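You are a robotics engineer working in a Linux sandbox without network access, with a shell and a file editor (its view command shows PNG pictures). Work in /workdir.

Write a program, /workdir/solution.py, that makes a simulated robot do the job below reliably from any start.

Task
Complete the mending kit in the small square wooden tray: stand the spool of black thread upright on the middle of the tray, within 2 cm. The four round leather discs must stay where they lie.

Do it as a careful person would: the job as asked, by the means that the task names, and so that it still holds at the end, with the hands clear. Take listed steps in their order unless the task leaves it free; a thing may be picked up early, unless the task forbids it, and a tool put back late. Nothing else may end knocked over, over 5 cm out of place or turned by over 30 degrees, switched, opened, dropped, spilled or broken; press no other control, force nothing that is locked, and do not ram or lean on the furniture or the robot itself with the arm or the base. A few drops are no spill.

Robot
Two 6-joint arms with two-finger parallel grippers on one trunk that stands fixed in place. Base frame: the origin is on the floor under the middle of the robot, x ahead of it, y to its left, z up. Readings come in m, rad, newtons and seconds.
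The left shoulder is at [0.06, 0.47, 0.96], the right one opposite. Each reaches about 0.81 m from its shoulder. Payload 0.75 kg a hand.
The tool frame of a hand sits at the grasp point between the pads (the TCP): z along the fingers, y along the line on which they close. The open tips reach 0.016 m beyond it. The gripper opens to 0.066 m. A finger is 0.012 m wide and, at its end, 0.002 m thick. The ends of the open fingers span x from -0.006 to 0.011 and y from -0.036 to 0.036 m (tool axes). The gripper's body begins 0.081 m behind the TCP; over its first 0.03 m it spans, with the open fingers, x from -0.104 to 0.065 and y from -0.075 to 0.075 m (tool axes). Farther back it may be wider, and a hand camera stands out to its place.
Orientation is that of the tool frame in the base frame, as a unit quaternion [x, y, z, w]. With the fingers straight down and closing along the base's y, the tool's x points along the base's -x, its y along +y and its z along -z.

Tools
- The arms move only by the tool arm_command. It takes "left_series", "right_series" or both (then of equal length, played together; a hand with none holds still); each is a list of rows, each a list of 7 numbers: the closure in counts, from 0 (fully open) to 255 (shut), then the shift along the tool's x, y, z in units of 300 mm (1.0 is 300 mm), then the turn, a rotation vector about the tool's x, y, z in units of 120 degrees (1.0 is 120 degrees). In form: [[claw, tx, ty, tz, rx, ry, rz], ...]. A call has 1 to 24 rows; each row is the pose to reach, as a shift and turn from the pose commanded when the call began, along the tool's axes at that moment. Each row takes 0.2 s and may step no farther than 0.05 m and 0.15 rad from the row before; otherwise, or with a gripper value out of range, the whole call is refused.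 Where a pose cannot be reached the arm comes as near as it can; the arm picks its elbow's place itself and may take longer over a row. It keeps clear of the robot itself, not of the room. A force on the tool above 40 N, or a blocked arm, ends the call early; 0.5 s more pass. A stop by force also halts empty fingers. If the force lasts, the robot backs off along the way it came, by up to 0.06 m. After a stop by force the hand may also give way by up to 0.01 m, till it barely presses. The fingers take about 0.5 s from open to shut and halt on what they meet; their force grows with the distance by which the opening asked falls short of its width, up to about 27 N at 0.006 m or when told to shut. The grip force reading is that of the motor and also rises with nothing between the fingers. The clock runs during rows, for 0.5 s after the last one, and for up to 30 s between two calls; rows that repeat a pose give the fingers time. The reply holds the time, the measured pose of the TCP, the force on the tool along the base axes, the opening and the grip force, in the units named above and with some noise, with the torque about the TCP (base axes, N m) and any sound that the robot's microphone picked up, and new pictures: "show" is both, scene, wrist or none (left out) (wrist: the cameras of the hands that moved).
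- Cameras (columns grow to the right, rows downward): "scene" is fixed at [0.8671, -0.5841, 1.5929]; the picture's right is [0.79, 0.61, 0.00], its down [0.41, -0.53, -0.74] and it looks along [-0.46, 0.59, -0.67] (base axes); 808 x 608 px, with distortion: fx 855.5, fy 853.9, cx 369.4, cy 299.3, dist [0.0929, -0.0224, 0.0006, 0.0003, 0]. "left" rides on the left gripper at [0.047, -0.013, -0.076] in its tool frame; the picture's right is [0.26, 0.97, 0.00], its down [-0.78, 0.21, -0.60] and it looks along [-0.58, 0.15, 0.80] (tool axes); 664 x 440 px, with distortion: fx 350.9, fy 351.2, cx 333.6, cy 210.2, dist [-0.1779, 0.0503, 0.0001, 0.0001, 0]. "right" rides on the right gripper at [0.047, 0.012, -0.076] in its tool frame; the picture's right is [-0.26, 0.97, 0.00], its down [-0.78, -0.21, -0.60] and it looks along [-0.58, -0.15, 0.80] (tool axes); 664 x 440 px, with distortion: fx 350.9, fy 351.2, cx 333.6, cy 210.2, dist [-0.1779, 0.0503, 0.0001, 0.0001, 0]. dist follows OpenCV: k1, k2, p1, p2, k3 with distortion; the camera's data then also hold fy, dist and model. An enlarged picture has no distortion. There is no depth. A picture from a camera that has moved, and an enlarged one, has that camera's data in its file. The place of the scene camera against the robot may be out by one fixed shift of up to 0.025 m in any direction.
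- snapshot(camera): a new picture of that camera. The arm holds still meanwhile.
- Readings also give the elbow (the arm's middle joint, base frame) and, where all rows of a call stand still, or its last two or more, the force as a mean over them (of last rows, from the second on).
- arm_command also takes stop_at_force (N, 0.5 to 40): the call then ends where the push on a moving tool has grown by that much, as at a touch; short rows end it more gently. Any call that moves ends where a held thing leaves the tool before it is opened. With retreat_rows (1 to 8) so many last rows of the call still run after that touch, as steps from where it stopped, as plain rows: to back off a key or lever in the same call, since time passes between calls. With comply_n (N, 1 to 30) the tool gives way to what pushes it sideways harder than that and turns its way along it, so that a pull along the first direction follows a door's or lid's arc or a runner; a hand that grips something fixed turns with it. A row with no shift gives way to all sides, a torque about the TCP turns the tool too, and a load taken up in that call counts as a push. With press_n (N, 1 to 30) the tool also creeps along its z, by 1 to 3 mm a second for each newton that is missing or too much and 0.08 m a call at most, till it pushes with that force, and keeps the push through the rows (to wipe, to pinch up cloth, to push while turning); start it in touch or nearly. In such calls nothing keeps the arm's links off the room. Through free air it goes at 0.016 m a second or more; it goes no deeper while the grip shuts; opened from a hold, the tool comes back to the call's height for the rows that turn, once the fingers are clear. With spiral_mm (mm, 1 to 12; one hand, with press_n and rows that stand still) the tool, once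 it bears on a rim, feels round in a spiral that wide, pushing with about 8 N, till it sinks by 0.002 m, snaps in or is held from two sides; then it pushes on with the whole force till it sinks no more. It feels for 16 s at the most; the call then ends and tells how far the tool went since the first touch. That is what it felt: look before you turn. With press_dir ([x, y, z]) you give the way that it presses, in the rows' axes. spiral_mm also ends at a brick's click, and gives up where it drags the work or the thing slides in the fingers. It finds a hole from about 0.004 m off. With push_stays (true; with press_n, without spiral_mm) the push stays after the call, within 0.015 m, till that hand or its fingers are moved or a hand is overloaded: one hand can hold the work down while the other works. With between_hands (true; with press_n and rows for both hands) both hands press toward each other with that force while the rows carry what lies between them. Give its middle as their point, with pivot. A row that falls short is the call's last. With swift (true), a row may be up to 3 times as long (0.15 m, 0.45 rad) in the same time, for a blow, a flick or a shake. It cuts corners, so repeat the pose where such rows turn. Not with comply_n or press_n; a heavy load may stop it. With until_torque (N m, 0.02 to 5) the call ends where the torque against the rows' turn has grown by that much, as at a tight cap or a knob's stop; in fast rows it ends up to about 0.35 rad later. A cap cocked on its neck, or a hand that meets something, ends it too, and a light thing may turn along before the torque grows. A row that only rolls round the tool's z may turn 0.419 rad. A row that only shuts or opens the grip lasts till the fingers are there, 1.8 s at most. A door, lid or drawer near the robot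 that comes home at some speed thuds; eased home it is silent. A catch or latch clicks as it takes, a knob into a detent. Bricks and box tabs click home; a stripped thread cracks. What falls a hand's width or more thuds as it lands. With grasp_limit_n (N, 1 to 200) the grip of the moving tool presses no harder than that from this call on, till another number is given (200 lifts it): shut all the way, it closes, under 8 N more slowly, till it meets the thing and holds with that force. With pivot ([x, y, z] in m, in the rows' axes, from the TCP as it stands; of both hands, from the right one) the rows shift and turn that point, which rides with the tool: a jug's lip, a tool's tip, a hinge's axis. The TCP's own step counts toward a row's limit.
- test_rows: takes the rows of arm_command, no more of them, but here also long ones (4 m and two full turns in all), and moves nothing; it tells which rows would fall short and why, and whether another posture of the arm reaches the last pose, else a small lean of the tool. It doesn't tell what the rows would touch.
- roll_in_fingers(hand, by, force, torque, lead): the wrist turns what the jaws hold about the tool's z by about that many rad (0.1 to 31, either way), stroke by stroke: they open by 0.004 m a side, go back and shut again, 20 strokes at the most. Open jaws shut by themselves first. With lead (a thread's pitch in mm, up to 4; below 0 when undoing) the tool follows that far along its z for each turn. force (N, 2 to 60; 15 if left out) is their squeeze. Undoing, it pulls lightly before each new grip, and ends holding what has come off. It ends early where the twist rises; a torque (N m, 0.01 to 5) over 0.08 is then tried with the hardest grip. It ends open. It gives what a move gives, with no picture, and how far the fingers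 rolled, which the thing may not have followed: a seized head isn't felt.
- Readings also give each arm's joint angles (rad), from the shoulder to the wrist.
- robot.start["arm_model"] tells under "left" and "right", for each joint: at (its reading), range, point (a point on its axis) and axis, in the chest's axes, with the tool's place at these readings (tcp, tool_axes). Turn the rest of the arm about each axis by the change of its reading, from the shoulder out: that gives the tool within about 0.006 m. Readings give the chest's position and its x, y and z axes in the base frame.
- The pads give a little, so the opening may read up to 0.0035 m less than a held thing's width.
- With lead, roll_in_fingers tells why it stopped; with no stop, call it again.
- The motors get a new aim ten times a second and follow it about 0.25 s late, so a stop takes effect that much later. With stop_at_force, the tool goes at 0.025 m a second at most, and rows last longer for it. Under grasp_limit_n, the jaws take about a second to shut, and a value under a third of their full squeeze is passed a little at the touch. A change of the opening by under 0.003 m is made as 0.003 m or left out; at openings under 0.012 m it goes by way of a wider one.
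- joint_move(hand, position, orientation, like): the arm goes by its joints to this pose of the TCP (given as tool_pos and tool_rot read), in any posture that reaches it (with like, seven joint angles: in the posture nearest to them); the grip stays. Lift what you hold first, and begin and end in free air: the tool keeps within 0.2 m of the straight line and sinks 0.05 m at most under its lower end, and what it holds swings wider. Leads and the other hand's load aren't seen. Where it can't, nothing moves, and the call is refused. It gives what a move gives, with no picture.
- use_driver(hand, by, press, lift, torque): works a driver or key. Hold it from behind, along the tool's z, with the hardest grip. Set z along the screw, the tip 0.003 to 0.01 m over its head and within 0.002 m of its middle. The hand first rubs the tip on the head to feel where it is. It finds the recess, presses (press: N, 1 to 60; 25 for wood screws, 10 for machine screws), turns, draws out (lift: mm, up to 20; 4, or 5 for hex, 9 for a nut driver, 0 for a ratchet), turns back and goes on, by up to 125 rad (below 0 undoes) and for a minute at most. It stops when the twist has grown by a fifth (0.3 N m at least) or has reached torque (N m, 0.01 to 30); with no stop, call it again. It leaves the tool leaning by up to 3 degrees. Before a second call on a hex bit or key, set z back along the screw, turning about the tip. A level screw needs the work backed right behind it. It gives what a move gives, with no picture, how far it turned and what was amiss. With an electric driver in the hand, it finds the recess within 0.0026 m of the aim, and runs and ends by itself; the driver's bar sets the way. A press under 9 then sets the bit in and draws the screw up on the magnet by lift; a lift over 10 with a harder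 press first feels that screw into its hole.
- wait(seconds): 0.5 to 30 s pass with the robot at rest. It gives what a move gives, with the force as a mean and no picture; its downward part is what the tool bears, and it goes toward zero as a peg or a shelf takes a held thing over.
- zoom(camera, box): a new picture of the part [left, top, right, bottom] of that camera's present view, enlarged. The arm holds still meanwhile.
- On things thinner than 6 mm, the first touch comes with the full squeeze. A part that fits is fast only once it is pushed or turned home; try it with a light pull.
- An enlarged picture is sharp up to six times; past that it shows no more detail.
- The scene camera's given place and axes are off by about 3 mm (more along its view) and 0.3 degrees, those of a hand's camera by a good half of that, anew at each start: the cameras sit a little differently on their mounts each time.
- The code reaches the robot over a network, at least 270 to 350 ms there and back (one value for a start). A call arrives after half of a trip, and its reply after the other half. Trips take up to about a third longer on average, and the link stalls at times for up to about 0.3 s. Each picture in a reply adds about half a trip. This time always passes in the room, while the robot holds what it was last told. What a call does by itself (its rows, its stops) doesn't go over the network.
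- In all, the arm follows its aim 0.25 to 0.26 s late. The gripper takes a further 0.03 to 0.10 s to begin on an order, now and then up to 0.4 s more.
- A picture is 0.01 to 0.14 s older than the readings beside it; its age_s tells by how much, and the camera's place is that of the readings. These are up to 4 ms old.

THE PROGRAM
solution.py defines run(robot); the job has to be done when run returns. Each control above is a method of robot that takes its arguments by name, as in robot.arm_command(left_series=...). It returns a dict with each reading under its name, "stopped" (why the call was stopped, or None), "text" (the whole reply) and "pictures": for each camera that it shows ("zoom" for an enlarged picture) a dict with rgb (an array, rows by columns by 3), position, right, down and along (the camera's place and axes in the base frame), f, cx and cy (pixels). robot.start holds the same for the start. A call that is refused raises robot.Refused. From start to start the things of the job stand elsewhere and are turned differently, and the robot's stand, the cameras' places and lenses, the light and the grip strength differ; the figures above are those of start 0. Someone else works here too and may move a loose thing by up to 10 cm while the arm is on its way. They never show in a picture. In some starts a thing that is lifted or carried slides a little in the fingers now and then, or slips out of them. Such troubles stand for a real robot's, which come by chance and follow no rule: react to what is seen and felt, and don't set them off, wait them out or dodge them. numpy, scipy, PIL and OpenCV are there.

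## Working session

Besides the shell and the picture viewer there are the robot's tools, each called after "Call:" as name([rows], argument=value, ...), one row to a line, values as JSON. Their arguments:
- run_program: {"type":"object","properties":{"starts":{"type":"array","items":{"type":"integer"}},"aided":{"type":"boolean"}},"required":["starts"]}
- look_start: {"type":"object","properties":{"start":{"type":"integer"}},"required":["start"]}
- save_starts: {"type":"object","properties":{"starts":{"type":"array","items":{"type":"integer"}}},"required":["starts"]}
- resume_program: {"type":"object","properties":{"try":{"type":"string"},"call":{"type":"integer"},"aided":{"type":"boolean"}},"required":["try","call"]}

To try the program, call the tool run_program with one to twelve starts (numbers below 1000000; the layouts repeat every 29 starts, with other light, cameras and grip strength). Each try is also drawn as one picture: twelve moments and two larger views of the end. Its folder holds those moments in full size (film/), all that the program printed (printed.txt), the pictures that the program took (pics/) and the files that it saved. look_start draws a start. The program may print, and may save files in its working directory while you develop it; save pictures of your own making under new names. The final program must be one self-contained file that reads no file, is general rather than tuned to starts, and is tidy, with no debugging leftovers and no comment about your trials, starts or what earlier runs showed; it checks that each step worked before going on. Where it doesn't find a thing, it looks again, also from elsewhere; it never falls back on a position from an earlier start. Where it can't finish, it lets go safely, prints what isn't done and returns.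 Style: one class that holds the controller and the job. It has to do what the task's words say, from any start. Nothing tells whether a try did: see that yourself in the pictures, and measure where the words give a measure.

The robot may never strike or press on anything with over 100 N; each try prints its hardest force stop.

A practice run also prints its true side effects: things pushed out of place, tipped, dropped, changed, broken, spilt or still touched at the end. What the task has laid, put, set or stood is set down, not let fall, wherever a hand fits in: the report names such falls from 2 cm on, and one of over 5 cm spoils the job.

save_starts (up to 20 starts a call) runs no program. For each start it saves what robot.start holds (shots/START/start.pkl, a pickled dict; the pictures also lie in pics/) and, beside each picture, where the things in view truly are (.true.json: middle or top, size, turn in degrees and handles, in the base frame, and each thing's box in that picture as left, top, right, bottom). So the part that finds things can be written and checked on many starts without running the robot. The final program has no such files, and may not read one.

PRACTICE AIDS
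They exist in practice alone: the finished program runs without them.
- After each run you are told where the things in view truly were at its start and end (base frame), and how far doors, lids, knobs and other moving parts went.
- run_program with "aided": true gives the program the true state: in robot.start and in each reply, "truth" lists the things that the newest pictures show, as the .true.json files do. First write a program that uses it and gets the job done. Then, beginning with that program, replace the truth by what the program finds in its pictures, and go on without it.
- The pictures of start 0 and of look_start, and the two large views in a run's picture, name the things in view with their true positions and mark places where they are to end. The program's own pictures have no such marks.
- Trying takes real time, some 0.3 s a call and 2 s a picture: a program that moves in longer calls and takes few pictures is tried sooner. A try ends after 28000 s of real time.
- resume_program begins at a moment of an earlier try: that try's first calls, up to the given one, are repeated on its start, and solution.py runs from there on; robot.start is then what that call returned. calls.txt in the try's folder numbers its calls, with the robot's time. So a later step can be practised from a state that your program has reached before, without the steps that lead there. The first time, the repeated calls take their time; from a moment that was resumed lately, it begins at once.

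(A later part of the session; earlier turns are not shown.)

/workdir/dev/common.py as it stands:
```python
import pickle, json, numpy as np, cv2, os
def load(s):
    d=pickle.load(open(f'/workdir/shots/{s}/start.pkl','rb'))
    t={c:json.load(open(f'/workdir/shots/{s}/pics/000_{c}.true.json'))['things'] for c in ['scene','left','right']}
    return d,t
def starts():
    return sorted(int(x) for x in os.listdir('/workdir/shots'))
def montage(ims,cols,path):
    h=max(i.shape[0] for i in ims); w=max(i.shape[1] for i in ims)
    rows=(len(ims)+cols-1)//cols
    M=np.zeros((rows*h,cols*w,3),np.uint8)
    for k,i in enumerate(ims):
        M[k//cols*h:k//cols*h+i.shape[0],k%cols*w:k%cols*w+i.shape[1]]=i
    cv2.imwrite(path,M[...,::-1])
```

```bash
cd /workdir/dev; sed -n 1,290p p5_job.py
```

```text
# ---------------------------------------------------------------- the job

class SpoolJob:
    """Finds spool and tray, carries the spool over with one arm or both in turn, and checks how it stands."""

    def __init__(self, robot):
        self.robot, self.state = robot, robot.start
        self.arms = [describe_arm(robot.start, hand) for hand in ("left", "right")]
        self.heights = np.full(MAP_SHAPE[:2], np.nan)
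        self.field = np.ones(MAP_SHAPE)
        self.spool = self.tray = self.overview = self.stopover = None

    # ---- moving

    def joints(self, arm):
        return np.array(self.state[arm.hand + "_joint angles"])[JOINTS] * arm.signs

    def pose(self, arm):
        return tool_pose(arm, self.joints(arm) + arm.offset)

    def opening(self, arm):
        return self.state[arm.hand + "_grip_width"]

    def play(self, arm, commands):
        """Commands rows of joint angles, as steps of the tool that the robot accepts; tells why it stopped, if it did."""
        steps = [arm.command]
        for q in np.clip(commands + commands[-1:], arm.low - 0.02, arm.high):
            (p0, p1), (r0, r1) = tool_pose(arm, np.array([steps[-1], q]))
            parts = int(max(np.linalg.norm(p1 - p0) / 0.045, np.linalg.norm(turn_vector(r0.T @ r1)) / 0.135)) + 1
            steps += list(np.linspace(steps[-1], q, parts + 1)[1:])
        for first in range(0, len(steps) - 1, 24):
            positions, axes = tool_pose(arm, np.array(steps[first:first + 25]))
            rows = np.column_stack([np.full(len(axes) - 1, arm.claw), (positions[1:] - positions[0]) @ axes[0] / 0.3,
                                    turn_vector(axes[0].T @ axes[1:]) / np.radians(120)])
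            self.state = self.robot.arm_command(**{arm.hand + "_series": rows.tolist()}, show="none")
            arm.command = self.joints(arm) if self.state["stopped"] else steps[first + len(rows)]
            if self.state["stopped"]:
                break
        return self.state["stopped"]

    def send(self, arm, commands):
        """Plays rows of joint angles to their end.

        The joints' friction alone can stop a nearly straight arm: it then goes on, for as long as it makes way.
        """
        for _ in range(12):
            before = self.joints(arm)
            if not self.play(arm, commands):
                return
            now = self.joints(arm)
            self.note('STOP', now.round(3), (now - before).round(3), self.state[arm.hand + '_force'])
            if now[2] > STRAIGHT_ELBOW or np.abs(now - before).max() < 0.005:
                break
            commands = commands[np.argmin(np.abs(commands + arm.lag.mean(0) - now).sum(1)):]
        raise RuntimeError(f"the {arm.hand} arm was stopped: {self.state['stopped']}")

    def grip(self, arm, opening):
        arm.claw = int(round(255 * (1 - opening / FULL_OPENING)))
        self.send(arm, [arm.command] * 3)

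    def follow(self, arm, path, step, free=True):
        """Leads the arm along a path of joint angles, commanding ahead by what each joint's friction holds back."""
        arm.parked = False
        here = start = self.joints(arm)
        lag, way, commands = here - arm.command, np.zeros(6), []
        for q in paced(arm, path, step):
            moving = np.abs(q - here) > 0.002
            way, here = np.where(moving, np.sign(q - here), way), np.where(moving, q, here)
            lag = np.where(way > 0, np.minimum(arm.lag[0], lag), np.where(way < 0, np.maximum(arm.lag[1], lag), lag))
            commands.append(here - lag)
        self.send(arm, commands)
        now = self.joints(arm)
        self.note('follow', arm.hand, 'way', way.astype(int), 'moved', ((now - start) * 1000).round().astype(int), 'lag', ((now - arm.command) * 1000).round().astype(int), 'err', ((now - path[-1]) * 1000).round().astype(int), 'mm', ((tool_pose(arm, now)[0] - tool_pose(arm, path[-1])[0]) * 1000).round(1))
        for side, sign in enumerate((1, -1) if free else ()):
            turned = (way == sign) & ((np.abs(now - start) > 0.003) | ((path[-1] - now) * sign > 0.002))
            arm.lag[side] += np.where(turned, np.clip(0.6 * (now - arm.command - arm.lag[side]), -0.012, 0.012), 0)

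    def move(self, arm, position, axes, step=SLOW, free=True):
        """Moves the tool in a straight line."""
        self.follow(arm, straight(arm, self.joints(arm), position, axes), step, free)

    def travel(self, arm, position, axes):
        """Moves the tool up, over whatever is or may be in the way, and down to the pose."""
        here, facing = self.pose(arm)
        body = hand_points(self.opening(arm))
        if arm.load:
            body = np.vstack([body, spool_points(arm.load)])
        tops = ndimage.maximum_filter(np.nan_to_num(self.heights, nan=TABLE_Z + 0.1), 11) + 0.015
        goal = joint_angles(arm, position, axes)
        for level in np.arange(TABLE_Z + 0.08, TABLE_Z + 0.3, 0.01):
            rise = straight(arm, self.joints(arm), here + UP * max(level - here[2], 0), facing)
            fall = straight(arm, goal, position + UP * max(level - position[2], 0), axes)[::-1]
            across = np.linspace(rise[-1], fall[0], 24)
            positions, frames = tool_pose(arm, across + arm.offset)
            points = positions[:, None] + body @ np.swapaxes(frames, 1, 2)
            if np.all(points[..., 2] > tops[map_cells(points)[:2]]):
                break
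        self.note('travel level', round(level, 3))
        self.follow(arm, np.vstack([rise, across, fall]), CARRY if arm.load else FAST)

    def back_off(self, arm):
        """Draws the fingers back along their own direction."""
        position, axes = self.pose(arm)
        self.move(arm, position - STAND_OFF * axes[:, 2], axes)

    def lift(self, arm):
        """Raises the hand and its load, drifting away from what stands near."""
        position, axes = self.pose(arm)
        body = position + np.vstack([hand_points(self.opening(arm)), spool_points(arm.load)]) @ axes.T
        ways = 0.06 * UP + np.vstack([np.zeros(3), 0.025 * heading(np.linspace(0, 2 * np.pi, 8, endpoint=False))])
        room = joint_room(arm, position + ways, np.array([axes] * len(ways)))
        gaps = [[self.gaps(body + part * way).min() for part in (0.25, 0.5, 0.75, 1)] for way in ways]
        way = ways[np.argmax(np.minimum(gaps, 0.014).sum(1) + 0.5 * np.minimum(room, 0.022) + 10 * np.minimum(room, 0))]
        self.note('lift', way.round(3))
        self.move(arm, position + way, axes)

    def park(self, arm):
        """Brings the arm to rest high up before its shoulder; the joint move also makes its command known."""
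        if arm.parked:
            return
        q = resting_angles(arm, np.array(self.robot.start["pictures"]["scene"]["position"]))
        if arm.command is not None:
            self.travel(arm, *tool_pose(arm, q + arm.offset))
        position, axes = tool_pose(arm, q)
        self.state = self.robot.joint_move(hand=arm.hand, position=position.tolist(),
                                           orientation=Rotation.from_matrix(axes).as_quat().tolist(),
                                           like=np.insert(q * arm.signs, 2, 0).tolist())
        arm.command, arm.parked = q, True
        if arm.claw and not arm.load:
            self.grip(arm, FULL_OPENING)

    # ---- looking

    def look(self, arm, picture=None):
        """A view from the hand's camera, put where the hand truly is, with the fingers and their load masked."""
        view = make_view(picture or self.robot.snapshot(camera=arm.hand)["pictures"][arm.hand])
        view.joints, view.tool, view.whole = self.joints(arm), tool_pose(arm, self.joints(arm)), view.usable.copy()
        self.relocate(arm, view)
        bodies = [(np.array(part) + [0, self.opening(arm) / 2, 0]) * [1, side, 1] for side in (-1, 1) for part in FINGER_PARTS]
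        for corners in bodies + ([spool_points(arm.load)] if arm.load else []):
            mask_out(view, view.tool[0] + corners @ view.tool[1].T, int(view.f / 40))
        return view

    def relocate(self, arm, view, *fits):
        """Moves a view, and what was found in it, by what has since been learnt of the joints' errors."""
        (old, old_axes), (new, new_axes) = view.tool, tool_pose(arm, view.joints + arm.offset)
        change = new_axes @ old_axes.T
        view.position, view.axes, view.tool = new + change @ (view.position - old), view.axes @ change.T, (new, new_axes)
        for fit in fits:
            fit.origin, fit.axis, fit.axes = new + change @ (fit.origin - old), change @ fit.axis, change @ fit.axes

    def calibrate(self, arm, view, fit, spot):
        """Adds a sighting of a thing that stands level at a spot, and works out the joints' errors anew."""
        position, axes = view.tool
        sight = unit(fit.origin - view.position)
        flat = unit(sight * [1, 1, 0])
        depth_spread = 0.02 * np.linalg.norm(fit.origin - view.position)
        tilt_spreads = (0.008, 0.008) if spot.flat else (0.04, 0.015)
        arm.sightings = arm.sightings[-11:] + [Record(
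            joints=view.joints, origin=(fit.origin - position) @ axes, axis=fit.axis @ axes, spot=spot,
            shift_weight=frame_about(sight) / [0.0015, 0.0015, depth_spread],
            tilt_weight=np.column_stack([flat, np.cross(UP, flat)]) / tilt_spreads)]
        spots = list({id(seen.spot): seen.spot for seen in arm.sightings}.values())

        def residuals(x):
            for each, xy in zip(spots, x[6:].reshape(-1, 2)):
                each.place[:2] = xy
            poses = tool_pose(arm, np.array([seen.joints for seen in arm.sightings]) + x[:6])
            gaps = [np.append((p + r @ seen.origin - seen.spot.place) @ seen.shift_weight, r @ seen.axis @ seen.tilt_weight)
                    for seen, p, r in zip(arm.sightings, *poses)]
            return np.append(np.array(gaps) * 0.9 ** np.arange(len(gaps))[::-1, None], x[:6] / [0.025, 0.02, 0.025, 0.05, 0.05, 0.05])

        x = least_squares(residuals, np.concatenate([arm.offset] + [each.place[:2] for each in spots]), loss="soft_l1").x
        residuals(x)
        arm.offset = x[:6]
        self.relocate(arm, view, fit)
        self.note('calibrate', arm.hand, 'score %.2f' % fit.score, 'at', fit.origin.round(4), 'tilt', np.degrees(fit.axis[:2]).round(1), 'offset', np.degrees(arm.offset).round(1))

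    def enlarge(self, arm, view, place, size):
        """An enlarged view of a place."""
        local = view.axes @ (place - view.position)
        pixel = cv2.projectPoints(local[None], np.zeros(3), np.zeros(3), *view.lens)[0].ravel()
        half = np.array([1.5, 1]) * np.clip(size * view.f / local[2], 40, 150)
        pixel = np.clip(pixel, half, view.size - half)
        box = np.concatenate([pixel - half, pixel + half]).astype(int).tolist()
        return self.look(arm, self.robot.zoom(camera=arm.hand, box=box)["pictures"]["zoom"])

    def search_spool(self, view, middle, radius):
        """Fits of the spool, standing or lying, round a place; the best come first."""
        def within(points):
            return np.linalg.norm((points - middle)[:, :2], axis=1) < radius

        fits = [fit_spool(view, *guess) for guess in spool_guesses(view, False, within, TABLE_Z + np.array([-0.015, 0, 0.015]), 4)]
        return sorted((fit for fit in fits if fit.score > 0.45), key=lambda fit: -fit.score)

    def search_tray(self, view, middle, half):
        """The tray's fit round a place, or None."""
        centre, axes, likeness = tray_guess(view, middle, half)
        fit = fit_tray(view, centre, axes)
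        fit = fit_tray(view, fit.origin, fit.axes, reach=0.003)
        self.note('search_tray', '%.2f %.2f' % (likeness, fit.score), fit.origin.round(3))
        return fit if likeness > 0.45 and fit.score > 0.5 else None

    def survey(self, arm, spot, find=None):
        """Maps the things round a spot from four views; find(view, place) fits the thing that is there."""
        views, fits = [], []
        for above_tips, yaw in [(-0.001, 0.16), (-0.001, -0.16), (0.02, -0.13), (0.02, 0.13)]:
            self.travel(arm, *viewpoint(arm, spot.place, 0.36, above_tips, yaw))
            views.append(self.look(arm))
            if find:
                fits.append(find(views[-1], spot.place))
                self.keep('sfit', view=views[-1], fit=fits[-1])
                if not fits[-1]:
                    raise RuntimeError("what was seen a moment ago is no longer there")
                self.calibrate(arm, views[-1], fits[-1], spot)
        for view, fit in zip(views, fits):
            self.relocate(arm, view, fit)
            sight = unit(fit.origin - view.position)
            view.position = spot.place - sight * (sight @ (spot.place - view.position))
        points = relief(views, spot.place)
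        if find and not spot.flat:
            points = points[np.linalg.norm((points - spot.place)[:, :2], axis=1) > 0.019]
        seen = sum(sample(view.usable, project(view, map_places(TABLE_Z + 0.07))) for view in views) > 1
        seen &= np.abs(map_places(0) - spot.place)[..., :2].max(2) < SURVEY_HALF
        heights = height_map(points)
        self.heights = np.where(seen, heights, np.fmax(self.heights, np.where(heights > TABLE_Z, heights, np.nan)))
        self.field = distance_field(self.heights)
        self.keep('survey', spot=spot, views=views, heights=self.heights, points=points)
        return views

    def arm_for(self, place):
        """The arm to take a spool at this place: if possible one that also reaches the tray."""
        def effort(arm):
            near, far = distance_from(arm, place), distance_from(arm, self.tray.place if self.tray else place)
            return max(near, far) + (near > 0.745) * near + 0.03 * arm.setbacks

        return min(self.arms, key=effort)

    def look_at(self, arm, place, distance, above_tips, aside=0.0):
        """Brings this arm's camera over a place, with the other arm out of the way."""
        for other in self.arms:
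            if other is not arm:
                self.park(other)
        self.travel(arm, *viewpoint(arm, place, distance, above_tips, aside=aside))
        if arm.claw and not arm.load:
            self.grip(arm, FULL_OPENING)
        return self.look(arm)

    def take_overview(self):
        """Looks at the table with the scene camera and places the tray roughly, with the hands' cameras if need be."""
        picture = self.robot.snapshot(camera="scene") if self.overview else self.robot.start
        self.overview = make_view(picture["pictures"]["scene"])
        self.keep('scene', view=self.overview)
        fit = self.search_tray(self.overview, TABLE_MIDDLE, 0.32)
        for place in [] if self.tray else SWEEP:
            fit = fit or self.search_tray(self.look_at(self.arm_for(place), place, 0.4, 0.004), place, 0.18)
        if fit:
            self.tray = Record(place=np.append(fit.origin[:2], TABLE_Z), hand=None)
        if not self.tray:
            raise RuntimeError("the tray is not to be seen")

    def find_tray(self, arm):
        """Looks for the tray with the hand's camera, past its load, first where it was last seen."""
        last = self.tray.place
        for distance, shift, side in [(0.3, 0, 1), (0.4, 0, -1), (0.4, 0.1, 1), (0.4, -0.1, -1)]:
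            aside = 0.036 * side * np.sign(-arm.eye[1]) if arm.load else 0.0
            view = self.look_at(arm, last + shift * heading(bearing(arm, last)), distance, 0.008, aside)
            fit = self.search_tray(view, last, 0.14)
            self.keep('tray', view=view, fit=fit)
            if fit:
                if self.tray.hand != arm.hand or np.linalg.norm((fit.origin - last)[:2]) > 0.015:
                    self.tray = Record(place=np.append(fit.origin[:2], TABLE_Z), flat=True, hand=arm.hand)
                self.calibrate(arm, view, fit, self.tray)
                self.tray.axes = turn(np.cross(fit.axis, UP)) @ fit.axes
                return
        raise RuntimeError("the tray is not to be seen")

    def find_spool(self, places):
        """Looks round each of these places until an enlarged picture confirms the spool; gives the arm that saw it."""
        for place in places:
            arm = self.arm_for(place)
            view = self.look_at(arm, np.append(place[:2], TABLE_Z + SPOOL_HALF), 0.36, 0.004)
            for guess in self.search_spool(view, place, 0.2)[:2]:
                close = self.enlarge(arm, view, guess.origin, 0.04)
                fit = track_spool(close, guess.origin, guess.axis, 0.004)
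                self.keep('fit', view=close, fit=fit)
                self.note('zoom %.2f -> %.2f %.2f' % (guess.score, fit.score, fit.match), guess.origin.round(3), fit.origin.round(3))
                if fit.score + fit.match > 1.05:
                    self.spool = Record(place=np.append(fit.origin[:2], TABLE_Z + SPOOL_HALF), flat=False)
                    self.calibrate(arm, close, fit, self.spool)
```

```bash
cd /workdir/dev; sed -n 290,570p p5_job.py; cat devtail.py
```

```text
                    self.calibrate(arm, close, fit, self.spool)
                    return arm
        raise RuntimeError("the spool is not to be seen")

    def free_spot(self, arm):
        """A bare spot of the table, well clear of other things, that both arms reach."""
        middle = np.mean([each.shoulder for each in self.arms], 0) * [1, 1, 0] + [0.46, 0, TABLE_Z]
        views = self.survey(arm, Record(place=middle))
        votes = np.array([bare_table(view) for view in views])
        bare = (votes.sum(0) > 1) & (bare_table(self.overview) >= 0)
        places = map_places(TABLE_Z)
        reach = np.max([np.linalg.norm((places - each.shoulder)[..., :2], axis=2) for each in self.arms], 0)
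        room = ndimage.distance_transform_edt(bare) * MAP_CELL
        worth = np.minimum(room, 0.06) - 0.1 * np.abs(reach - 0.64) - np.maximum(reach - 0.69, 0)
        best = np.unravel_index(np.argmax(worth), worth.shape)
        self.note('free spot', places[best], room[best])
        self.keep('bare', bare=bare, votes=votes, scene=bare_table(self.overview))
        if room[best] < 0.025:
            raise RuntimeError("there is no free spot on the table")
        return places[best]

    # ---- planning

    def gaps(self, points):
        """The distances of points from the things on the table."""
        return ndimage.map_coordinates(self.field, np.moveaxis((points - MAP_CORNER) / MAP_CELL, -1, 0), order=1, mode="nearest")

    def best_pose(self, arm, hold, centre, axis):
        """The tool pose at a spool's place that leaves the most room, with its worth and its gap to other things."""
        positions, axes = poses_round(hold, centre, axis)
        stops = [positions, positions - STAND_OFF * axes[..., 2], positions + 0.06 * UP]
        room = np.min([joint_room(arm, stop, axes) for stop in stops], 0)
        if room.max() < 0.002:
            return None
        positions, axes, room = (part[room >= 0.002] for part in (positions, axes, room))
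        hand = hand_points(NARROW_OPENING)
        points = positions[:, None] + hand @ np.swapaxes(axes, 1, 2)
        gaps = np.array([self.gaps(points - back * STAND_OFF * axes[:, None, :, 2] + rise * UP).min(1) for back, rise in
                         [(0, 0), (0.2, 0), (0.4, 0), (0.6, 0), (0.8, 0), (1, 0), (0.9, 0.012), (1, 0.03)]])
        gap = np.minimum(gaps.min(0), points[:, hand[:, 2] < -0.05, 2].min(1) - TABLE_Z - 0.002)
        twist = np.abs(joint_angles(arm, positions, axes)[:, 3])
        worth = np.interp(gap, [-0.1, 0, 0.008, 0.018, 0.035], [-0.3, 0, 0.02, 0.032, 0.036])
        worth += 0.2 * np.minimum(room, 0.02) - 0.001 * twist + 0.5 * np.sum(np.minimum(gaps - 0.006, 0), 0)
        best = np.argmax(worth)
        return Record(position=positions[best], axes=axes[best], worth=worth[best], gap=gap[best], room=room[best], hold=hold)

    def plan_grip(self, arm, goal):
        """The best way to take the spool so that it can also be stood at the goal, or None."""
        plans = []
        for lean, (height, depth, merit) in product(np.radians(np.arange(10, 71, 2)), GRIPS):
            take = self.best_pose(arm, holding(lean, height, depth), self.spool.place, UP)
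            put = take and self.best_pose(arm, take.hold, goal + SPOOL_HALF * UP, UP)
            if put:
                cost = 0.005 * lean + (0.01 + 0.06 * (lean - SPOOL_SEEN)) * (lean > SPOOL_SEEN)
                plans.append((take.worth + 0.5 * put.worth + merit - cost, take, put, lean))
        if not plans:
            return None
        _, take, put, lean = max(plans, key=lambda plan: plan[0])
        self.note('plan', arm.hand, 'lean', np.degrees(lean).round(), take.hold.height, *[f'| gap {p.gap:.3f} room {p.room:.3f} yaw {np.degrees(np.arctan2(p.axes[1, 2], p.axes[0, 2]) - bearing(arm, p.position)):.0f}' for p in (take, put)])
        self.keep('plan', take=take, put=put, spool=self.spool.place)
        return take

    # ---- handling

    def sight_spool(self, arm, centre, reach):
        """Where the spool is, seen from close by; the place expected if only one of its ends shows."""
        view = self.look(arm)
        fit = track_spool(view, centre, UP, reach)
        self.keep('fit', view=view, fit=fit)
        self.note('sight %.2f %.2f' % (fit.score, fit.match), np.round(fit.seams, 2), ((fit.origin - centre) @ view.tool[1] * 1000).round(1))
        if min(fit.seams) > 0.45 and fit.match > 0.58 and fit.score > 0.3:
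            self.calibrate(arm, view, fit, self.spool)
            return fit.origin
        if max(fit.seams) > 0.5 and np.linalg.norm(np.cross(fit.origin - centre, unit(centre - view.position))) < 0.007:
            return centre
        raise RuntimeError("the spool is no longer where it was seen")

    def pick(self, arm, plan):
        """Closes in on the spool, looking again on the way, grips it and lifts it."""
        axes, hold = plan.axes, plan.hold
        steep = pitched(axes, lean_of(hold) - FOOT_SEEN)
        self.grip(arm, NARROW_OPENING)
        self.travel(arm, self.spool.place + hold.height * UP - steep @ (hold.pinch + STAND_OFF * UP), steep)
        centre = self.sight_spool(arm, self.spool.place, 0.016)
        in_sight = lean_of(hold) < SPOOL_SEEN
        if not in_sight:
            self.move(arm, centre - axes @ (hold.origin + STAND_OFF * UP), axes)
        self.move(arm, centre - axes @ (hold.origin + STAND_OFF / 2 * UP), axes)
        if in_sight:
            centre = self.sight_spool(arm, centre, 0.008)
        for tolerance in (1, 1.3, 1.7):
            self.move(arm, centre - axes @ hold.origin, axes)
            position, facing = self.pose(arm)
            miss = (centre + hold.height * UP - position) @ facing - hold.pinch
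            self.note('miss', (miss * 1000).round(1))
            if np.all(np.abs(miss) < tolerance * np.array([0.004, 0.0035, 0.005])):
                break
        else:
            raise RuntimeError("the fingers do not get to the spool")
        self.grip(arm, 0)
        self.note('grip', self.opening(arm), self.state[arm.hand + '_grasp_force'])
        if not EMPTY_OPENING < self.opening(arm) < 0.024:
            raise RuntimeError("the fingers missed the spool")
        arm.load = Record(origin=(centre - position) @ facing * [1, 0, 1], axis=unit(UP @ facing * [1, 0, 1]))
        self.lift(arm)

    def check_load(self, arm):
        """Measures how the spool sits in the fingers, where it may have slid or swung."""
        if self.opening(arm) < EMPTY_OPENING:
            raise RuntimeError("the spool slipped out of the fingers")
        view = self.look(arm)
        if lean_of(arm.load) > SPOOL_SEEN + 0.05:
            self.keep('load', view=view, fit=None, load=arm.load)
            return view
        position, axes = view.tool
        unmasked = Record(**{**vars(view), "usable": view.whole})
        fits = []
        for swing in (0, -0.15, 0.15, -0.3, 0.3):
            swung = axes @ turn([0, swing, 0])
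            fit = track_spool(unmasked, position + swung @ arm.load.origin, swung @ arm.load.axis, 0.008)
            origin, axis = (fit.origin - position) @ axes, fit.axis @ axes
            change = np.linalg.norm(origin - arm.load.origin) + SPOOL_HALF * angle_between(axis, arm.load.axis)
            fits.append((fit.match - min(15 * change, 0.08) - 15 * abs(origin[1]), Record(origin=origin, axis=axis), fit))
        worth, load, fit = max(fits, key=lambda entry: entry[0])
        self.keep('load', view=unmasked, fit=fit, load=arm.load)
        self.note('load worth %.2f match %.2f' % (worth, fit.match), (load.origin * 1000).round(1), np.degrees(load.axis).round(1), 'was', (arm.load.origin * 1000).round(1), np.degrees(arm.load.axis).round(1), self.opening(arm))
        if worth > 0.45:
            arm.load = load
        return view

    def hover(self, arm, foot):
        """Brings the held spool over a place, with the camera looking down; gives the plan for standing it, or None."""
        plan = self.best_pose(arm, arm.load, foot + SPOOL_HALF * UP, UP)
        if not plan or plan.gap < 0.001:
            return None
        steep = pitched(plan.axes, 0.7 * (lean_of(arm.load) - FOOT_SEEN))
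        self.travel(arm, plan.position + arm.wrist * (steep - plan.axes)[:, 2] * [1, 1, 0] + 0.03 * UP, steep)
        plan.view = self.check_load(arm)
        return plan

    def set_down(self, arm, foot, axes):
        """Stands the spool that hovers over a place: lowers it till the arm no longer follows, lets go and draws back."""
        for height in (0.012, 0.0):
            axes = turn(np.cross(axes @ arm.load.axis, UP)) @ axes
            goal = foot + SPOOL_HALF * UP - axes @ arm.load.origin
            self.move(arm, goal + height * UP, axes, free=height > 0)
            if height:
                self.check_load(arm)
        for depth in np.arange(0.005, 0.03, 0.004):
            self.move(arm, goal - depth * UP, axes, free=False)
            position, facing = self.pose(arm)
            self.note('foot', depth, ((position + facing @ (arm.load.origin - SPOOL_HALF * arm.load.axis) - foot) * 1000).round(1))
            if position[2] > goal[2] - depth + 0.004:
                break
        else:
            raise RuntimeError("the spool met nothing to stand on")
        self.send(arm, [self.joints(arm) - 0.75 * arm.lag.mean(0)])
        arm.load = None
        self.spool = Record(place=foot + SPOOL_HALF * UP)
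        self.grip(arm, NARROW_OPENING)
        self.note('released', ((self.pose(arm)[0] - position) * 1000).round(1))
        self.back_off(arm)

    def offset_on_tray(self, arm):
        """How far the spool stands from the tray's middle; infinite if it is not seen standing there."""
        view = self.look_at(arm, self.tray.place, 0.24, 0.004)
        tray = track_tray(view, self.tray.place, self.tray.axes, 0.02)
        spool = track_spool(view, tray.origin + (TRAY_FLOOR + SPOOL_HALF) * tray.axis, tray.axis, 0.02)
        self.keep('fit', view=view, fit=spool)
        sight = unit(spool.origin - view.position)
        centre = spool.origin + sight * (TRAY_FLOOR + SPOOL_HALF - (spool.origin - tray.origin) @ tray.axis) / (sight @ tray.axis)
        self.note('final tray %.2f spool %.2f %.2f' % (tray.score, spool.score, spool.match), ((centre - tray.origin) * 1000).round(1), np.degrees(angle_between(spool.axis, tray.axis)).round(1))
        if tray.score < 0.4 or spool.score + spool.match < 0.95 or angle_between(spool.axis, tray.axis) > 0.15:
            return np.inf
        return np.linalg.norm(np.cross(centre - tray.origin, tray.axis))

    # ---- the steps of the job

    def withdraw(self):
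        """Brings both hands clear of the table, from whatever state a setback has left."""
        for arm in self.arms:
            if self.opening(arm) < EMPTY_OPENING:
                arm.load = None
            if arm.command is not None and not arm.parked and not arm.load:
                if self.opening(arm) < 0.03:
                    self.grip(arm, NARROW_OPENING)
                if self.pose(arm)[0][2] < TABLE_Z + 0.08:
                    self.back_off(arm)
            self.park(arm)

    def reaches_tray(self, arm):
        return distance_from(arm, self.tray.place) <= max(0.76, min(distance_from(each, self.tray.place) for each in self.arms))

    def fetch(self):
        """Finds the spool and, unless it already stands in its place, takes it up; gives the arm."""
        self.take_overview()
        places = [fit.origin for fit in self.search_spool(self.overview, TABLE_MIDDLE, 0.4)[:2] if fit.score > 0.56]
        places += [self.spool.place] if self.spool else []
        arm = self.find_spool(places + sorted(SWEEP, key=lambda place: np.linalg.norm(place - TABLE_MIDDLE)))
        if arm is not self.arm_for(self.spool.place):
            arm = self.find_spool([self.spool.place])
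        direct = self.reaches_tray(arm)
        if direct:
            self.find_tray(arm)
            if np.linalg.norm((self.spool.place - self.tray.place)[:2]) < 0.02 and self.offset_on_tray(arm) < GOOD_OFFSET:
                return arm
            self.survey(arm, self.tray, lambda view, place: self.search_tray(view, place, 0.04))
        self.survey(arm, self.spool, lambda view, place: next(iter(self.search_spool(view, place, 0.03)), None))
        plan, self.stopover = direct and self.plan_grip(arm, self.tray.place + TRAY_FLOOR * UP), None
        if not plan or plan.gap < 0.002:
            spot = self.free_spot(arm)
            detour = self.plan_grip(arm, spot)
            if detour and (not plan or detour.gap > plan.gap + 0.003):
                plan, self.stopover = detour, spot
        if not plan or plan.gap < -0.005:
            arm.setbacks += 1
            raise RuntimeError("there is no room for the hand at the spool")
        self.pick(arm, plan)
        return arm

    def put_on_tray(self, arm):
        """Stands the held spool on the tray, looking for that anew if it is not under the spool; tells if it could."""
        for surprised in (False, True):
            if surprised:
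                self.find_tray(arm)
                self.survey(arm, self.tray)
            plan = self.hover(arm, self.tray.place + TRAY_FLOOR * UP)
            if not plan:
                return False
            fit = track_tray(plan.view, self.tray.place, self.tray.axes, 0.02)
            self.keep('tray', view=plan.view, fit=fit)
            self.note('hover tray %.2f' % fit.score, ((fit.origin - self.tray.place) * 1000).round(1))
            if fit.score > 0.45:
                self.calibrate(arm, plan.view, fit, self.tray)
                break
        self.set_down(arm, (fit.origin if fit.score > 0.45 else self.tray.place) + TRAY_FLOOR * UP, plan.axes)
        return True

    def put_aside(self, arm):
        """Stands the held spool on a free spot, from where it is easier to take."""
        spot = self.free_spot(arm) if self.stopover is None else self.stopover
        plan, self.stopover = self.hover(arm, spot), None
        if not plan:
            raise RuntimeError("there is no room for the hand at the free spot")
        self.set_down(arm, spot, plan.axes)

    def run(self):
        offset, troubles = np.inf, (RuntimeError, ValueError, self.robot.Refused)
        for _ in range(ATTEMPTS):
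            try:
                offset = np.inf
                self.withdraw()
                arm = next((arm for arm in self.arms if arm.load), None) or self.fetch()
                if arm.load and not (self.stopover is None and self.put_on_tray(arm)):
                    self.put_aside(arm)
                else:
                    offset = self.offset_on_tray(arm)
                if offset < GOOD_OFFSET:
                    break
            except troubles as trouble:
                print("Starting over:", trouble)
                self.note("Starting over:", trouble, self.state["text"][-200:].replace("\n"," "))
        try:
            for arm in self.arms:
                if arm.load and self.opening(arm) > EMPTY_OPENING:
                    self.stopover = self.spool.place - SPOOL_HALF * UP
                    self.put_aside(arm)
            self.withdraw()
        except troubles as trouble:
            print("The hands could not be brought clear:", trouble)
        if offset < 0.02:
            print(f"Done: the spool stands {offset * 1000:.0f} mm from the middle of the tray.")
        else:
            print("Not done: the spool does not stand on the middle of the tray.")


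import pickle, time, copy, traceback
np.set_printoptions(precision=4,suppress=True,linewidth=220)
class Logged:
    def __init__(s,r): s.r=r; s.start=r.start; s.Refused=r.Refused; s.log=[('start',{},r.start)]; s.n=0
    def __getattr__(s,n):
        def f(**k):
            s.n+=1; x=getattr(s.r,n)(**k); s.log.append((n,k,x)); return x
        return f
def _slim(x):
    if isinstance(x,Record):
        return Record(**{k:(v.clip(0,255).astype(np.uint8) if k=='rgb' else _slim(v)) for k,v in vars(x).items() if k!='pale'})
    if isinstance(x,list): return [_slim(v) for v in x]
    return copy.deepcopy(x)
def run(robot):
    R=Logged(robot); out=open('notes.txt','w'); kept=[]
    def note(self,*a): print(R.n,'%.1f'%self.state['clock'],*a,file=out,flush=True)
    def keep(self,name,**k): kept.append((name,R.n,{a:_slim(b) for a,b in k.items()}))
    SpoolJob.note=note; SpoolJob.keep=keep
    try: SpoolJob(R).run()
    except Exception: print(traceback.format_exc()[-400:]); print(traceback.format_exc(),file=out,flush=True)
    finally:
        pickle.dump(R.log,open('log.pkl','wb')); pickle.dump(kept,open('kept.pkl','wb'))
```

```bash
cd /workdir/dev; cat t_mv.py; cat nn.sh; ls /workdir; ls /workdir/runs 2>/dev/null | tail -5; python t_mv.py 014 015 016 017 018 019 2>&1 | tail -40
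```

```text
import pickle,glob,sys,numpy as np,os
for run in sorted(sum([glob.glob('/workdir/runs/'+a+'*') for a in sys.argv[1:]],[])):
    L=pickle.load(open(run+'/log.pkl','rb')); seen={}; out=[]; w=[]
    for i,(n,k,x) in enumerate(L):
        for h in('left','right'):
            if x.get(h+'_grasp_force',0)>10: w.append(x[h+'_grip_width'])
        if not x.get('pictures'): continue
        T=x.get('truth') or []
        names=[t['name'] for t in T]
        for t in T:
            nm=t['name']
            if nm in('thread spool','leather disc','sewing needle','steel pin','satin band','crochet spike','thread end') or names.count(nm)>1 or 'centre' not in t: continue
            c=np.array(t['centre'])
            if nm in seen and (np.linalg.norm(c-seen[nm][0])>.0025 or abs(t.get('yaw',0)-seen[nm][1])>2): out.append((i,nm,(c-seen[nm][0]).round(3).tolist(),t.get('yaw',0)-seen[nm][1]))
            seen[nm]=c,t.get('yaw',0)
    if out or (w and np.ptp(w)>.0006): print(os.path.basename(run),out[:4],sorted(set(w)) if w and np.ptp(w)>.0006 else '')
#!/bin/sh
# notes without routine lines
grep -v -e ' follow ' -e travel -e calibrate -e search_tray /workdir/runs/$1/notes.txt | cut -c1-190
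dev
pics
runs
shots
solution.py
start0
020_start8127
020_start8128
020_start8129
020_start8132
020_start8133
015_start13 [] [0.0135, 0.0147, 0.015]
015_start15 [(21, 'sewing pin', [-0.001, 0.008, 0.0], 17.0), (26, 'sewing pin', [0.006, -0.003, 0.0], -117.0)] 
015_start27 [(39, 'pincushion', [-0.001, 0.001, 0.0], -3.0)] 
015_start6 [] [0.0129, 0.0132, 0.0135, 0.0144]
016_start13 [] [0.0129, 0.015]
016_start18 [] [0.0139, 0.0151]
016_start24 [] [0.014, 0.0147]
016_start27 [(39, 'pincushion', [-0.001, 0.0, 0.0], 7.0), (39, 'sewing pin', [0.001, 0.004, -0.001], 155.0), (61, 'sewing pin', [-0.001, -0.004, 0.001], -155.0)] 
016_start8 [] [0.0135, 0.0137, 0.0149, 0.015]
017_start1029 [] [0.0134, 0.0147, 0.0149]
017_start2057 [(23, 'sewing pin', [0.006, -0.001, 0.001], -32.0), (26, 'sewing pin', [-0.007, -0.004, 0.0], -123.0)] 
017_start21 [(40, 'sewing pin', [-0.007, 0.022, -0.001], -85.0)] [0.013, 0.0139]
017_start23 [] [0.0119, 0.0135]
018_start2057 [(19, 'sewing pin', [-0.001, -0.005, 0.001], -155.0)] 
018_start6002 [(28, 'sewing pin', [-0.01, 0.007, -0.001], -108.0)] 
019_start7007 [] [0.0133, 0.0136, 0.014]
019_start7008 [(26, 'sewing pin', [-0.001, -0.005, 0.001], -155.0)] 
019_start7009 [(28, 'sewing pin', [0.008, -0.038, 0.003], -17.0)] 
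019_start7013 [] [0.0129, 0.0132, 0.0145]
```

```bash
cd /workdir/dev; for r in 019_start7007 019_start7013 016_start8 017_start1029 017_start23 017_start21; do echo == $r; grep -e ' load ' -e ' grip ' -e final /workdir/runs/$r/notes.txt | cut -c1-170; done; ls /workdir/runs/019_start7007; cat /workdir/runs/019_start7007/printed.txt | head
```

```text
== 019_start7007
29 51.1 grip 0.014 32.8
32 59.7 load worth 0.57 match 0.67 [14.9  1.9 16.1] [-39.3  -3.1 -41.5] was [14.6  0.  15.7] [-36.7  -0.  -44. ] 0.0136
34 63.1 load worth 0.63 match 0.68 [14.8  1.6 14.9] [-39.   -3.1 -41.9] was [14.9  1.9 16.1] [-39.3  -3.1 -41.5] 0.0136
72 137.4 grip 0.014 33.4
75 145.4 load worth 0.61 match 0.66 [14.  -0.3 13.6] [-34.5  -0.3 -45.7] was [13.6  0.  16.2] [-33.7  -0.  -46.3] 0.0136
77 148.8 load worth 0.61 match 0.63 [13.3  0.2 13.1] [-35.   -0.4 -45.3] was [14.  -0.3 13.6] [-34.5  -0.3 -45.7] 0.0136
86 166.1 final tray 0.77 spool 0.71 0.83 [ 1.5  0.9 32. ] 0.5
== 019_start7013
28 48.4 grip 0.0132 21.9
31 56.0 load worth 0.59 match 0.67 [16.6 -1.1 14.8] [-35.2   0.6 -45.2] was [14.6  0.  16.6] [-33.8  -0.  -46.3] 0.0132
33 59.3 load worth 0.62 match 0.65 [16.6 -1.3 14.2] [-35.2   0.6 -45.2] was [16.6 -1.1 14.8] [-35.2   0.6 -45.2] 0.0132
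70 128.7 grip 0.0145 22.2
73 135.7 load worth 0.53 match 0.62 [16.2  1.6 14. ] [-38.6  -2.8 -42.3] was [15.6  0.  16.1] [-38.4  -0.  -42.5] 0.0145
75 139.4 load worth 0.59 match 0.62 [16.5  1.1 13.8] [-38.5  -2.8 -42.3] was [16.2  1.6 14. ] [-38.6  -2.8 -42.3] 0.0145
84 156.6 final tray 0.74 spool 0.58 0.75 [ 0.1  1.4 32. ] 1.0
== 016_start8
31 51.1 grip 0.015 24.4
32 51.1 load worth 0.66 match 0.70 [13.   0.7 15. ] [-35.9   0.8 -44.6] was [12.2 -0.  14.8] [-34.8  -0.  -45.5] 0.015
39 66.7 load worth 0.59 match 0.70 [14.7  1.8 10.6] [-34.7  -0.4 -45.6] was [13.   0.7 15. ] [-35.9   0.8 -44.6] 0.0137
41 72.5 load worth 0.48 match 0.52 [14.   0.3 11.4] [-33.8  -0.3 -46.2] was [14.7  1.8 10.6] [-34.7  -0.4 -45.6] 0.0137
43 75.8 load worth 0.55 match 0.56 [13.9  0.2 11. ] [-34.3  -0.2 -45.9] was [14.   0.3 11.4] [-33.8  -0.3 -46.2] 0.0137
50 91.1 final tray 0.61 spool 0.67 0.76 [ 1.1  1.1 32. ] 0.6
== 017_start1029
64 110.0 grip 0.0149 32.9
65 110.0 load worth 0.53 match 0.61 [19.5 -2.2 14.7] [-40.1   0.5 -40.9] was [18.5  0.  15.5] [-39.7   0.  -41.3] 0.0149
70 120.9 load worth 0.60 match 0.66 [20.2 -2.3 14.9] [-40.1  -0.6 -40.9] was [19.5 -2.2 14.7] [-40.1   0.5 -40.9] 0.0147
73 129.5 load worth 0.46 match 0.57 [21.4 -2.5 11.2] [-41.   0. -40.] was [20.2 -2.3 14.9] [-40.1  -0.6 -40.9] 0.0134
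75 133.1 load worth 0.56 match 0.60 [21.  -2.  10.3] [-41.   -0.1 -40. ] was [21.4 -2.5 11.2] [-41.   0. -40.] 0.0134
83 150.7 final tray 0.70 spool 0.63 0.73 [ 0.4  4.3 31.9] 1.9
== 017_start23
64 111.5 grip 0.0135 32.9
65 111.5 load worth 0.37 match 0.45 [14.9  1.6 14. ] [-36.3   0.2 -44.3] was [15.9 -0.  15.8] [-38.4   0.  -42.5] 0.0135
70 122.9 load worth 0.46 match 0.58 [18.4  3.   8.2] [-38.9  -0.3 -42.1] was [15.9 -0.  15.8] [-38.4   0.  -42.5] 0.0119
72 129.2 load worth 0.54 match 0.62 [17.5  2.8  8.9] [-40.2  -0.4 -40.8] was [18.4  3.   8.2] [-38.9  -0.3 -42.1] 0.0119
74 132.9 load worth 0.58 match 0.62 [17.3  2.6  9.2] [-40.4  -0.3 -40.7] was [17.5  2.8  8.9] [-40.2  -0.4 -40.8] 0.0119
81 147.3 final tray 0.74 spool 0.73 0.83 [ 1.6 -0.1 32. ] 0.8
== 017_start21
31 52.8 grip 0.0139 30.1
32 52.8 load worth 0.58 match 0.64 [16.8 -1.6 13.7] [-38.2  -1.9 -42.7] was [16.1 -0.  13.6] [-38.2  -0.  -42.7] 0.0139
36 62.3 load worth 0.56 match 0.67 [19.1 -2.3 11. ] [-40.    0.2 -41.1] was [16.8 -1.6 13.7] [-38.2  -1.9 -42.7] 0.013
38 68.5 load worth 0.56 match 0.60 [19.4 -2.  11. ] [-39.6   0.1 -41.5] was [19.1 -2.3 11. ] [-40.    0.2 -41.1] 0.013
40 72.5 load worth 0.59 match 0.63 [18.9 -1.5 11.2] [-39.8   0.1 -41.2] was [19.4 -2.  11. ] [-39.6   0.1 -41.5] 0.013
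48 88.5 final tray 0.65 spool 0.72 0.75 [ 1.8  0.9 32. ] 1.1
calls.txt
film
film.png
kept.pkl
log.pkl
notes.txt
pics
printed.txt
solution.py
Done: the spool stands 2 mm from the middle of the tray.
```

```bash
cd /workdir/dev; cat lib.py; cat offl2.py | head -40; ls /workdir/shots | head -50 | tr '\n' ' '; cat shw.py
```

```text
import glob,pickle,sys
exec(''.join(open(f).read() for f in sorted(glob.glob('/workdir/dev/p[0-9]_*.py'))))
from common import montage, load, starts
np.set_printoptions(precision=4,suppress=True,linewidth=200)
def fat(v):
    v.rgb=v.rgb.astype(np.float32); v.pale=(v.rgb.min(2)+v.rgb[...,1])/2; return v
def kept(run):
    K=pickle.load(open(glob.glob(f'/workdir/runs/{run}')[0]+'/kept.pkl','rb'))
    for n,i,d in K:
        if 'view' in d: fat(d['view'])
        if 'spot' in d and hasattr(d['spot'],'views'): [fat(v) for v in d['spot'].views]
    return K
def draw(view,fit,size=390,half=None,text=''):
    if fit is None: c=view.centre-[0,70]; h=190; px=[]; ag=[]
    else:
        px=project(view,fit.origin+fit.points@fit.axes.T); c=(px.max(0)+px.min(0))/2; h=int(half or np.abs(px-c).max()*1.3); ag=fit.agreement
    k=size/2/h
    M=np.array([[k,0,-(c[0]-h)*k],[0,k,-(c[1]-h)*k]])
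    im=cv2.warpAffine(view.rgb*(.7+.3*view.usable[...,None])+(1-view.usable[...,None])*np.float32([0,0,25]),M,(size,size),flags=cv2.INTER_CUBIC).clip(0,255).astype(np.uint8)
    for p,a in zip(px,ag):
        cv2.circle(im,tuple(int(v*16) for v in (p-c+h)*k),18,(0,0,255) if np.isnan(a) else (0,255,0) if a>.5 else (255,0,255),-1,cv2.LINE_AA,4)
    cv2.putText(im,text+(' %.2f'%fit.score if fit else ''),(4,16),0,.5,(255,255,0),1)
    return im
def hmap(H,marks=()):
    c=cv2.applyColorMap(((np.nan_to_num(H)-.735)/.15*255).clip(0,255).astype(np.uint8),cv2.COLORMAP_TURBO)[...,::-1]*~np.isnan(H)[...,None]
    c=cv2.resize(c,None,fx=2,fy=2,interpolation=cv2.INTER_NEAREST)
    for m in marks: i,j=(np.array(m[:2])-MAP_CORNER[:2])/MAP_CELL*2+1; cv2.circle(c,(int(j),int(i)),2,(255,255,255),-1)
    return np.ascontiguousarray(c[::-1,::-1])
from offl import *
for run in sys.argv[1:]:
    J,L=job(run); K=kept(run); s=int(run.split('start')[1])%29; last=None
    for k,x in enumerate(K):
        if x[0]=='plan' and K[k-1][0]=='survey':
            d=K[k-1][2]; hand='left' if 'left_series' in [x for x in L[:K[k][1]+1] if x[0]=='arm_command'][-1][1] else 'right'; arm=J.arms[hand=='right']
            line=[l for l in open(f'../runs/{run}/notes.txt') if 'calibrate' in l and int(l.split()[0])<=K[k][1]][-1]; arm.offset=np.radians(np.array(line.split('offset')[1].strip(' []\n').split(),float))
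            J.heights=d['heights']; J.field=distance_field(J.heights); J.spool=d['spot']; put=K[k][2]['put']
            plan=J.plan_grip(arm,put.position+put.axes@put.hold.origin-SPOOL_HALF*UP)
            print(run,J.last,'true',true_gaps(s,plan,J.spool.place))
0 1 10 11 12 13 14 15 16 17 18 19 2 20 21 22 23 24 25 26 27 28 29 3 30 31 32 33 34 35 36 37 38 39 4 5 6 7 8 9 from lib import *
# usage: shw.py RUN names i0 i1 [full]
K=kept(sys.argv[1]); names=sys.argv[2].split(','); a,b=int(sys.argv[3]),int(sys.argv[4]); ims=[]
for n,i,d in K:
    if n in names and a<=i<=b:
        if len(sys.argv)>5:
            v=d['view']; im=(v.rgb*(.6+.4*v.usable[...,None])).clip(0,255).astype(np.uint8); f=d.get('fit')
            if f is not None:
                for p,g in zip(project(v,f.origin+f.points@f.axes.T),f.agreement): cv2.circle(im,tuple(int(x) for x in np.clip(p,-999,9999)),1,(0,0,255) if np.isnan(g) else (0,255,0) if g>.5 else (255,0,255),-1)
            cv2.putText(im,str(i),(4,24),0,.8,(255,255,0),2); ims.append(cv2.resize(im,(520,368),interpolation=cv2.INTER_AREA))
        else: ims.append(draw(d['view'],d['fit'],size=260,text=str(i)))
montage(ims[:18],3 if len(sys.argv)>5 else 6,'m.png')
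```

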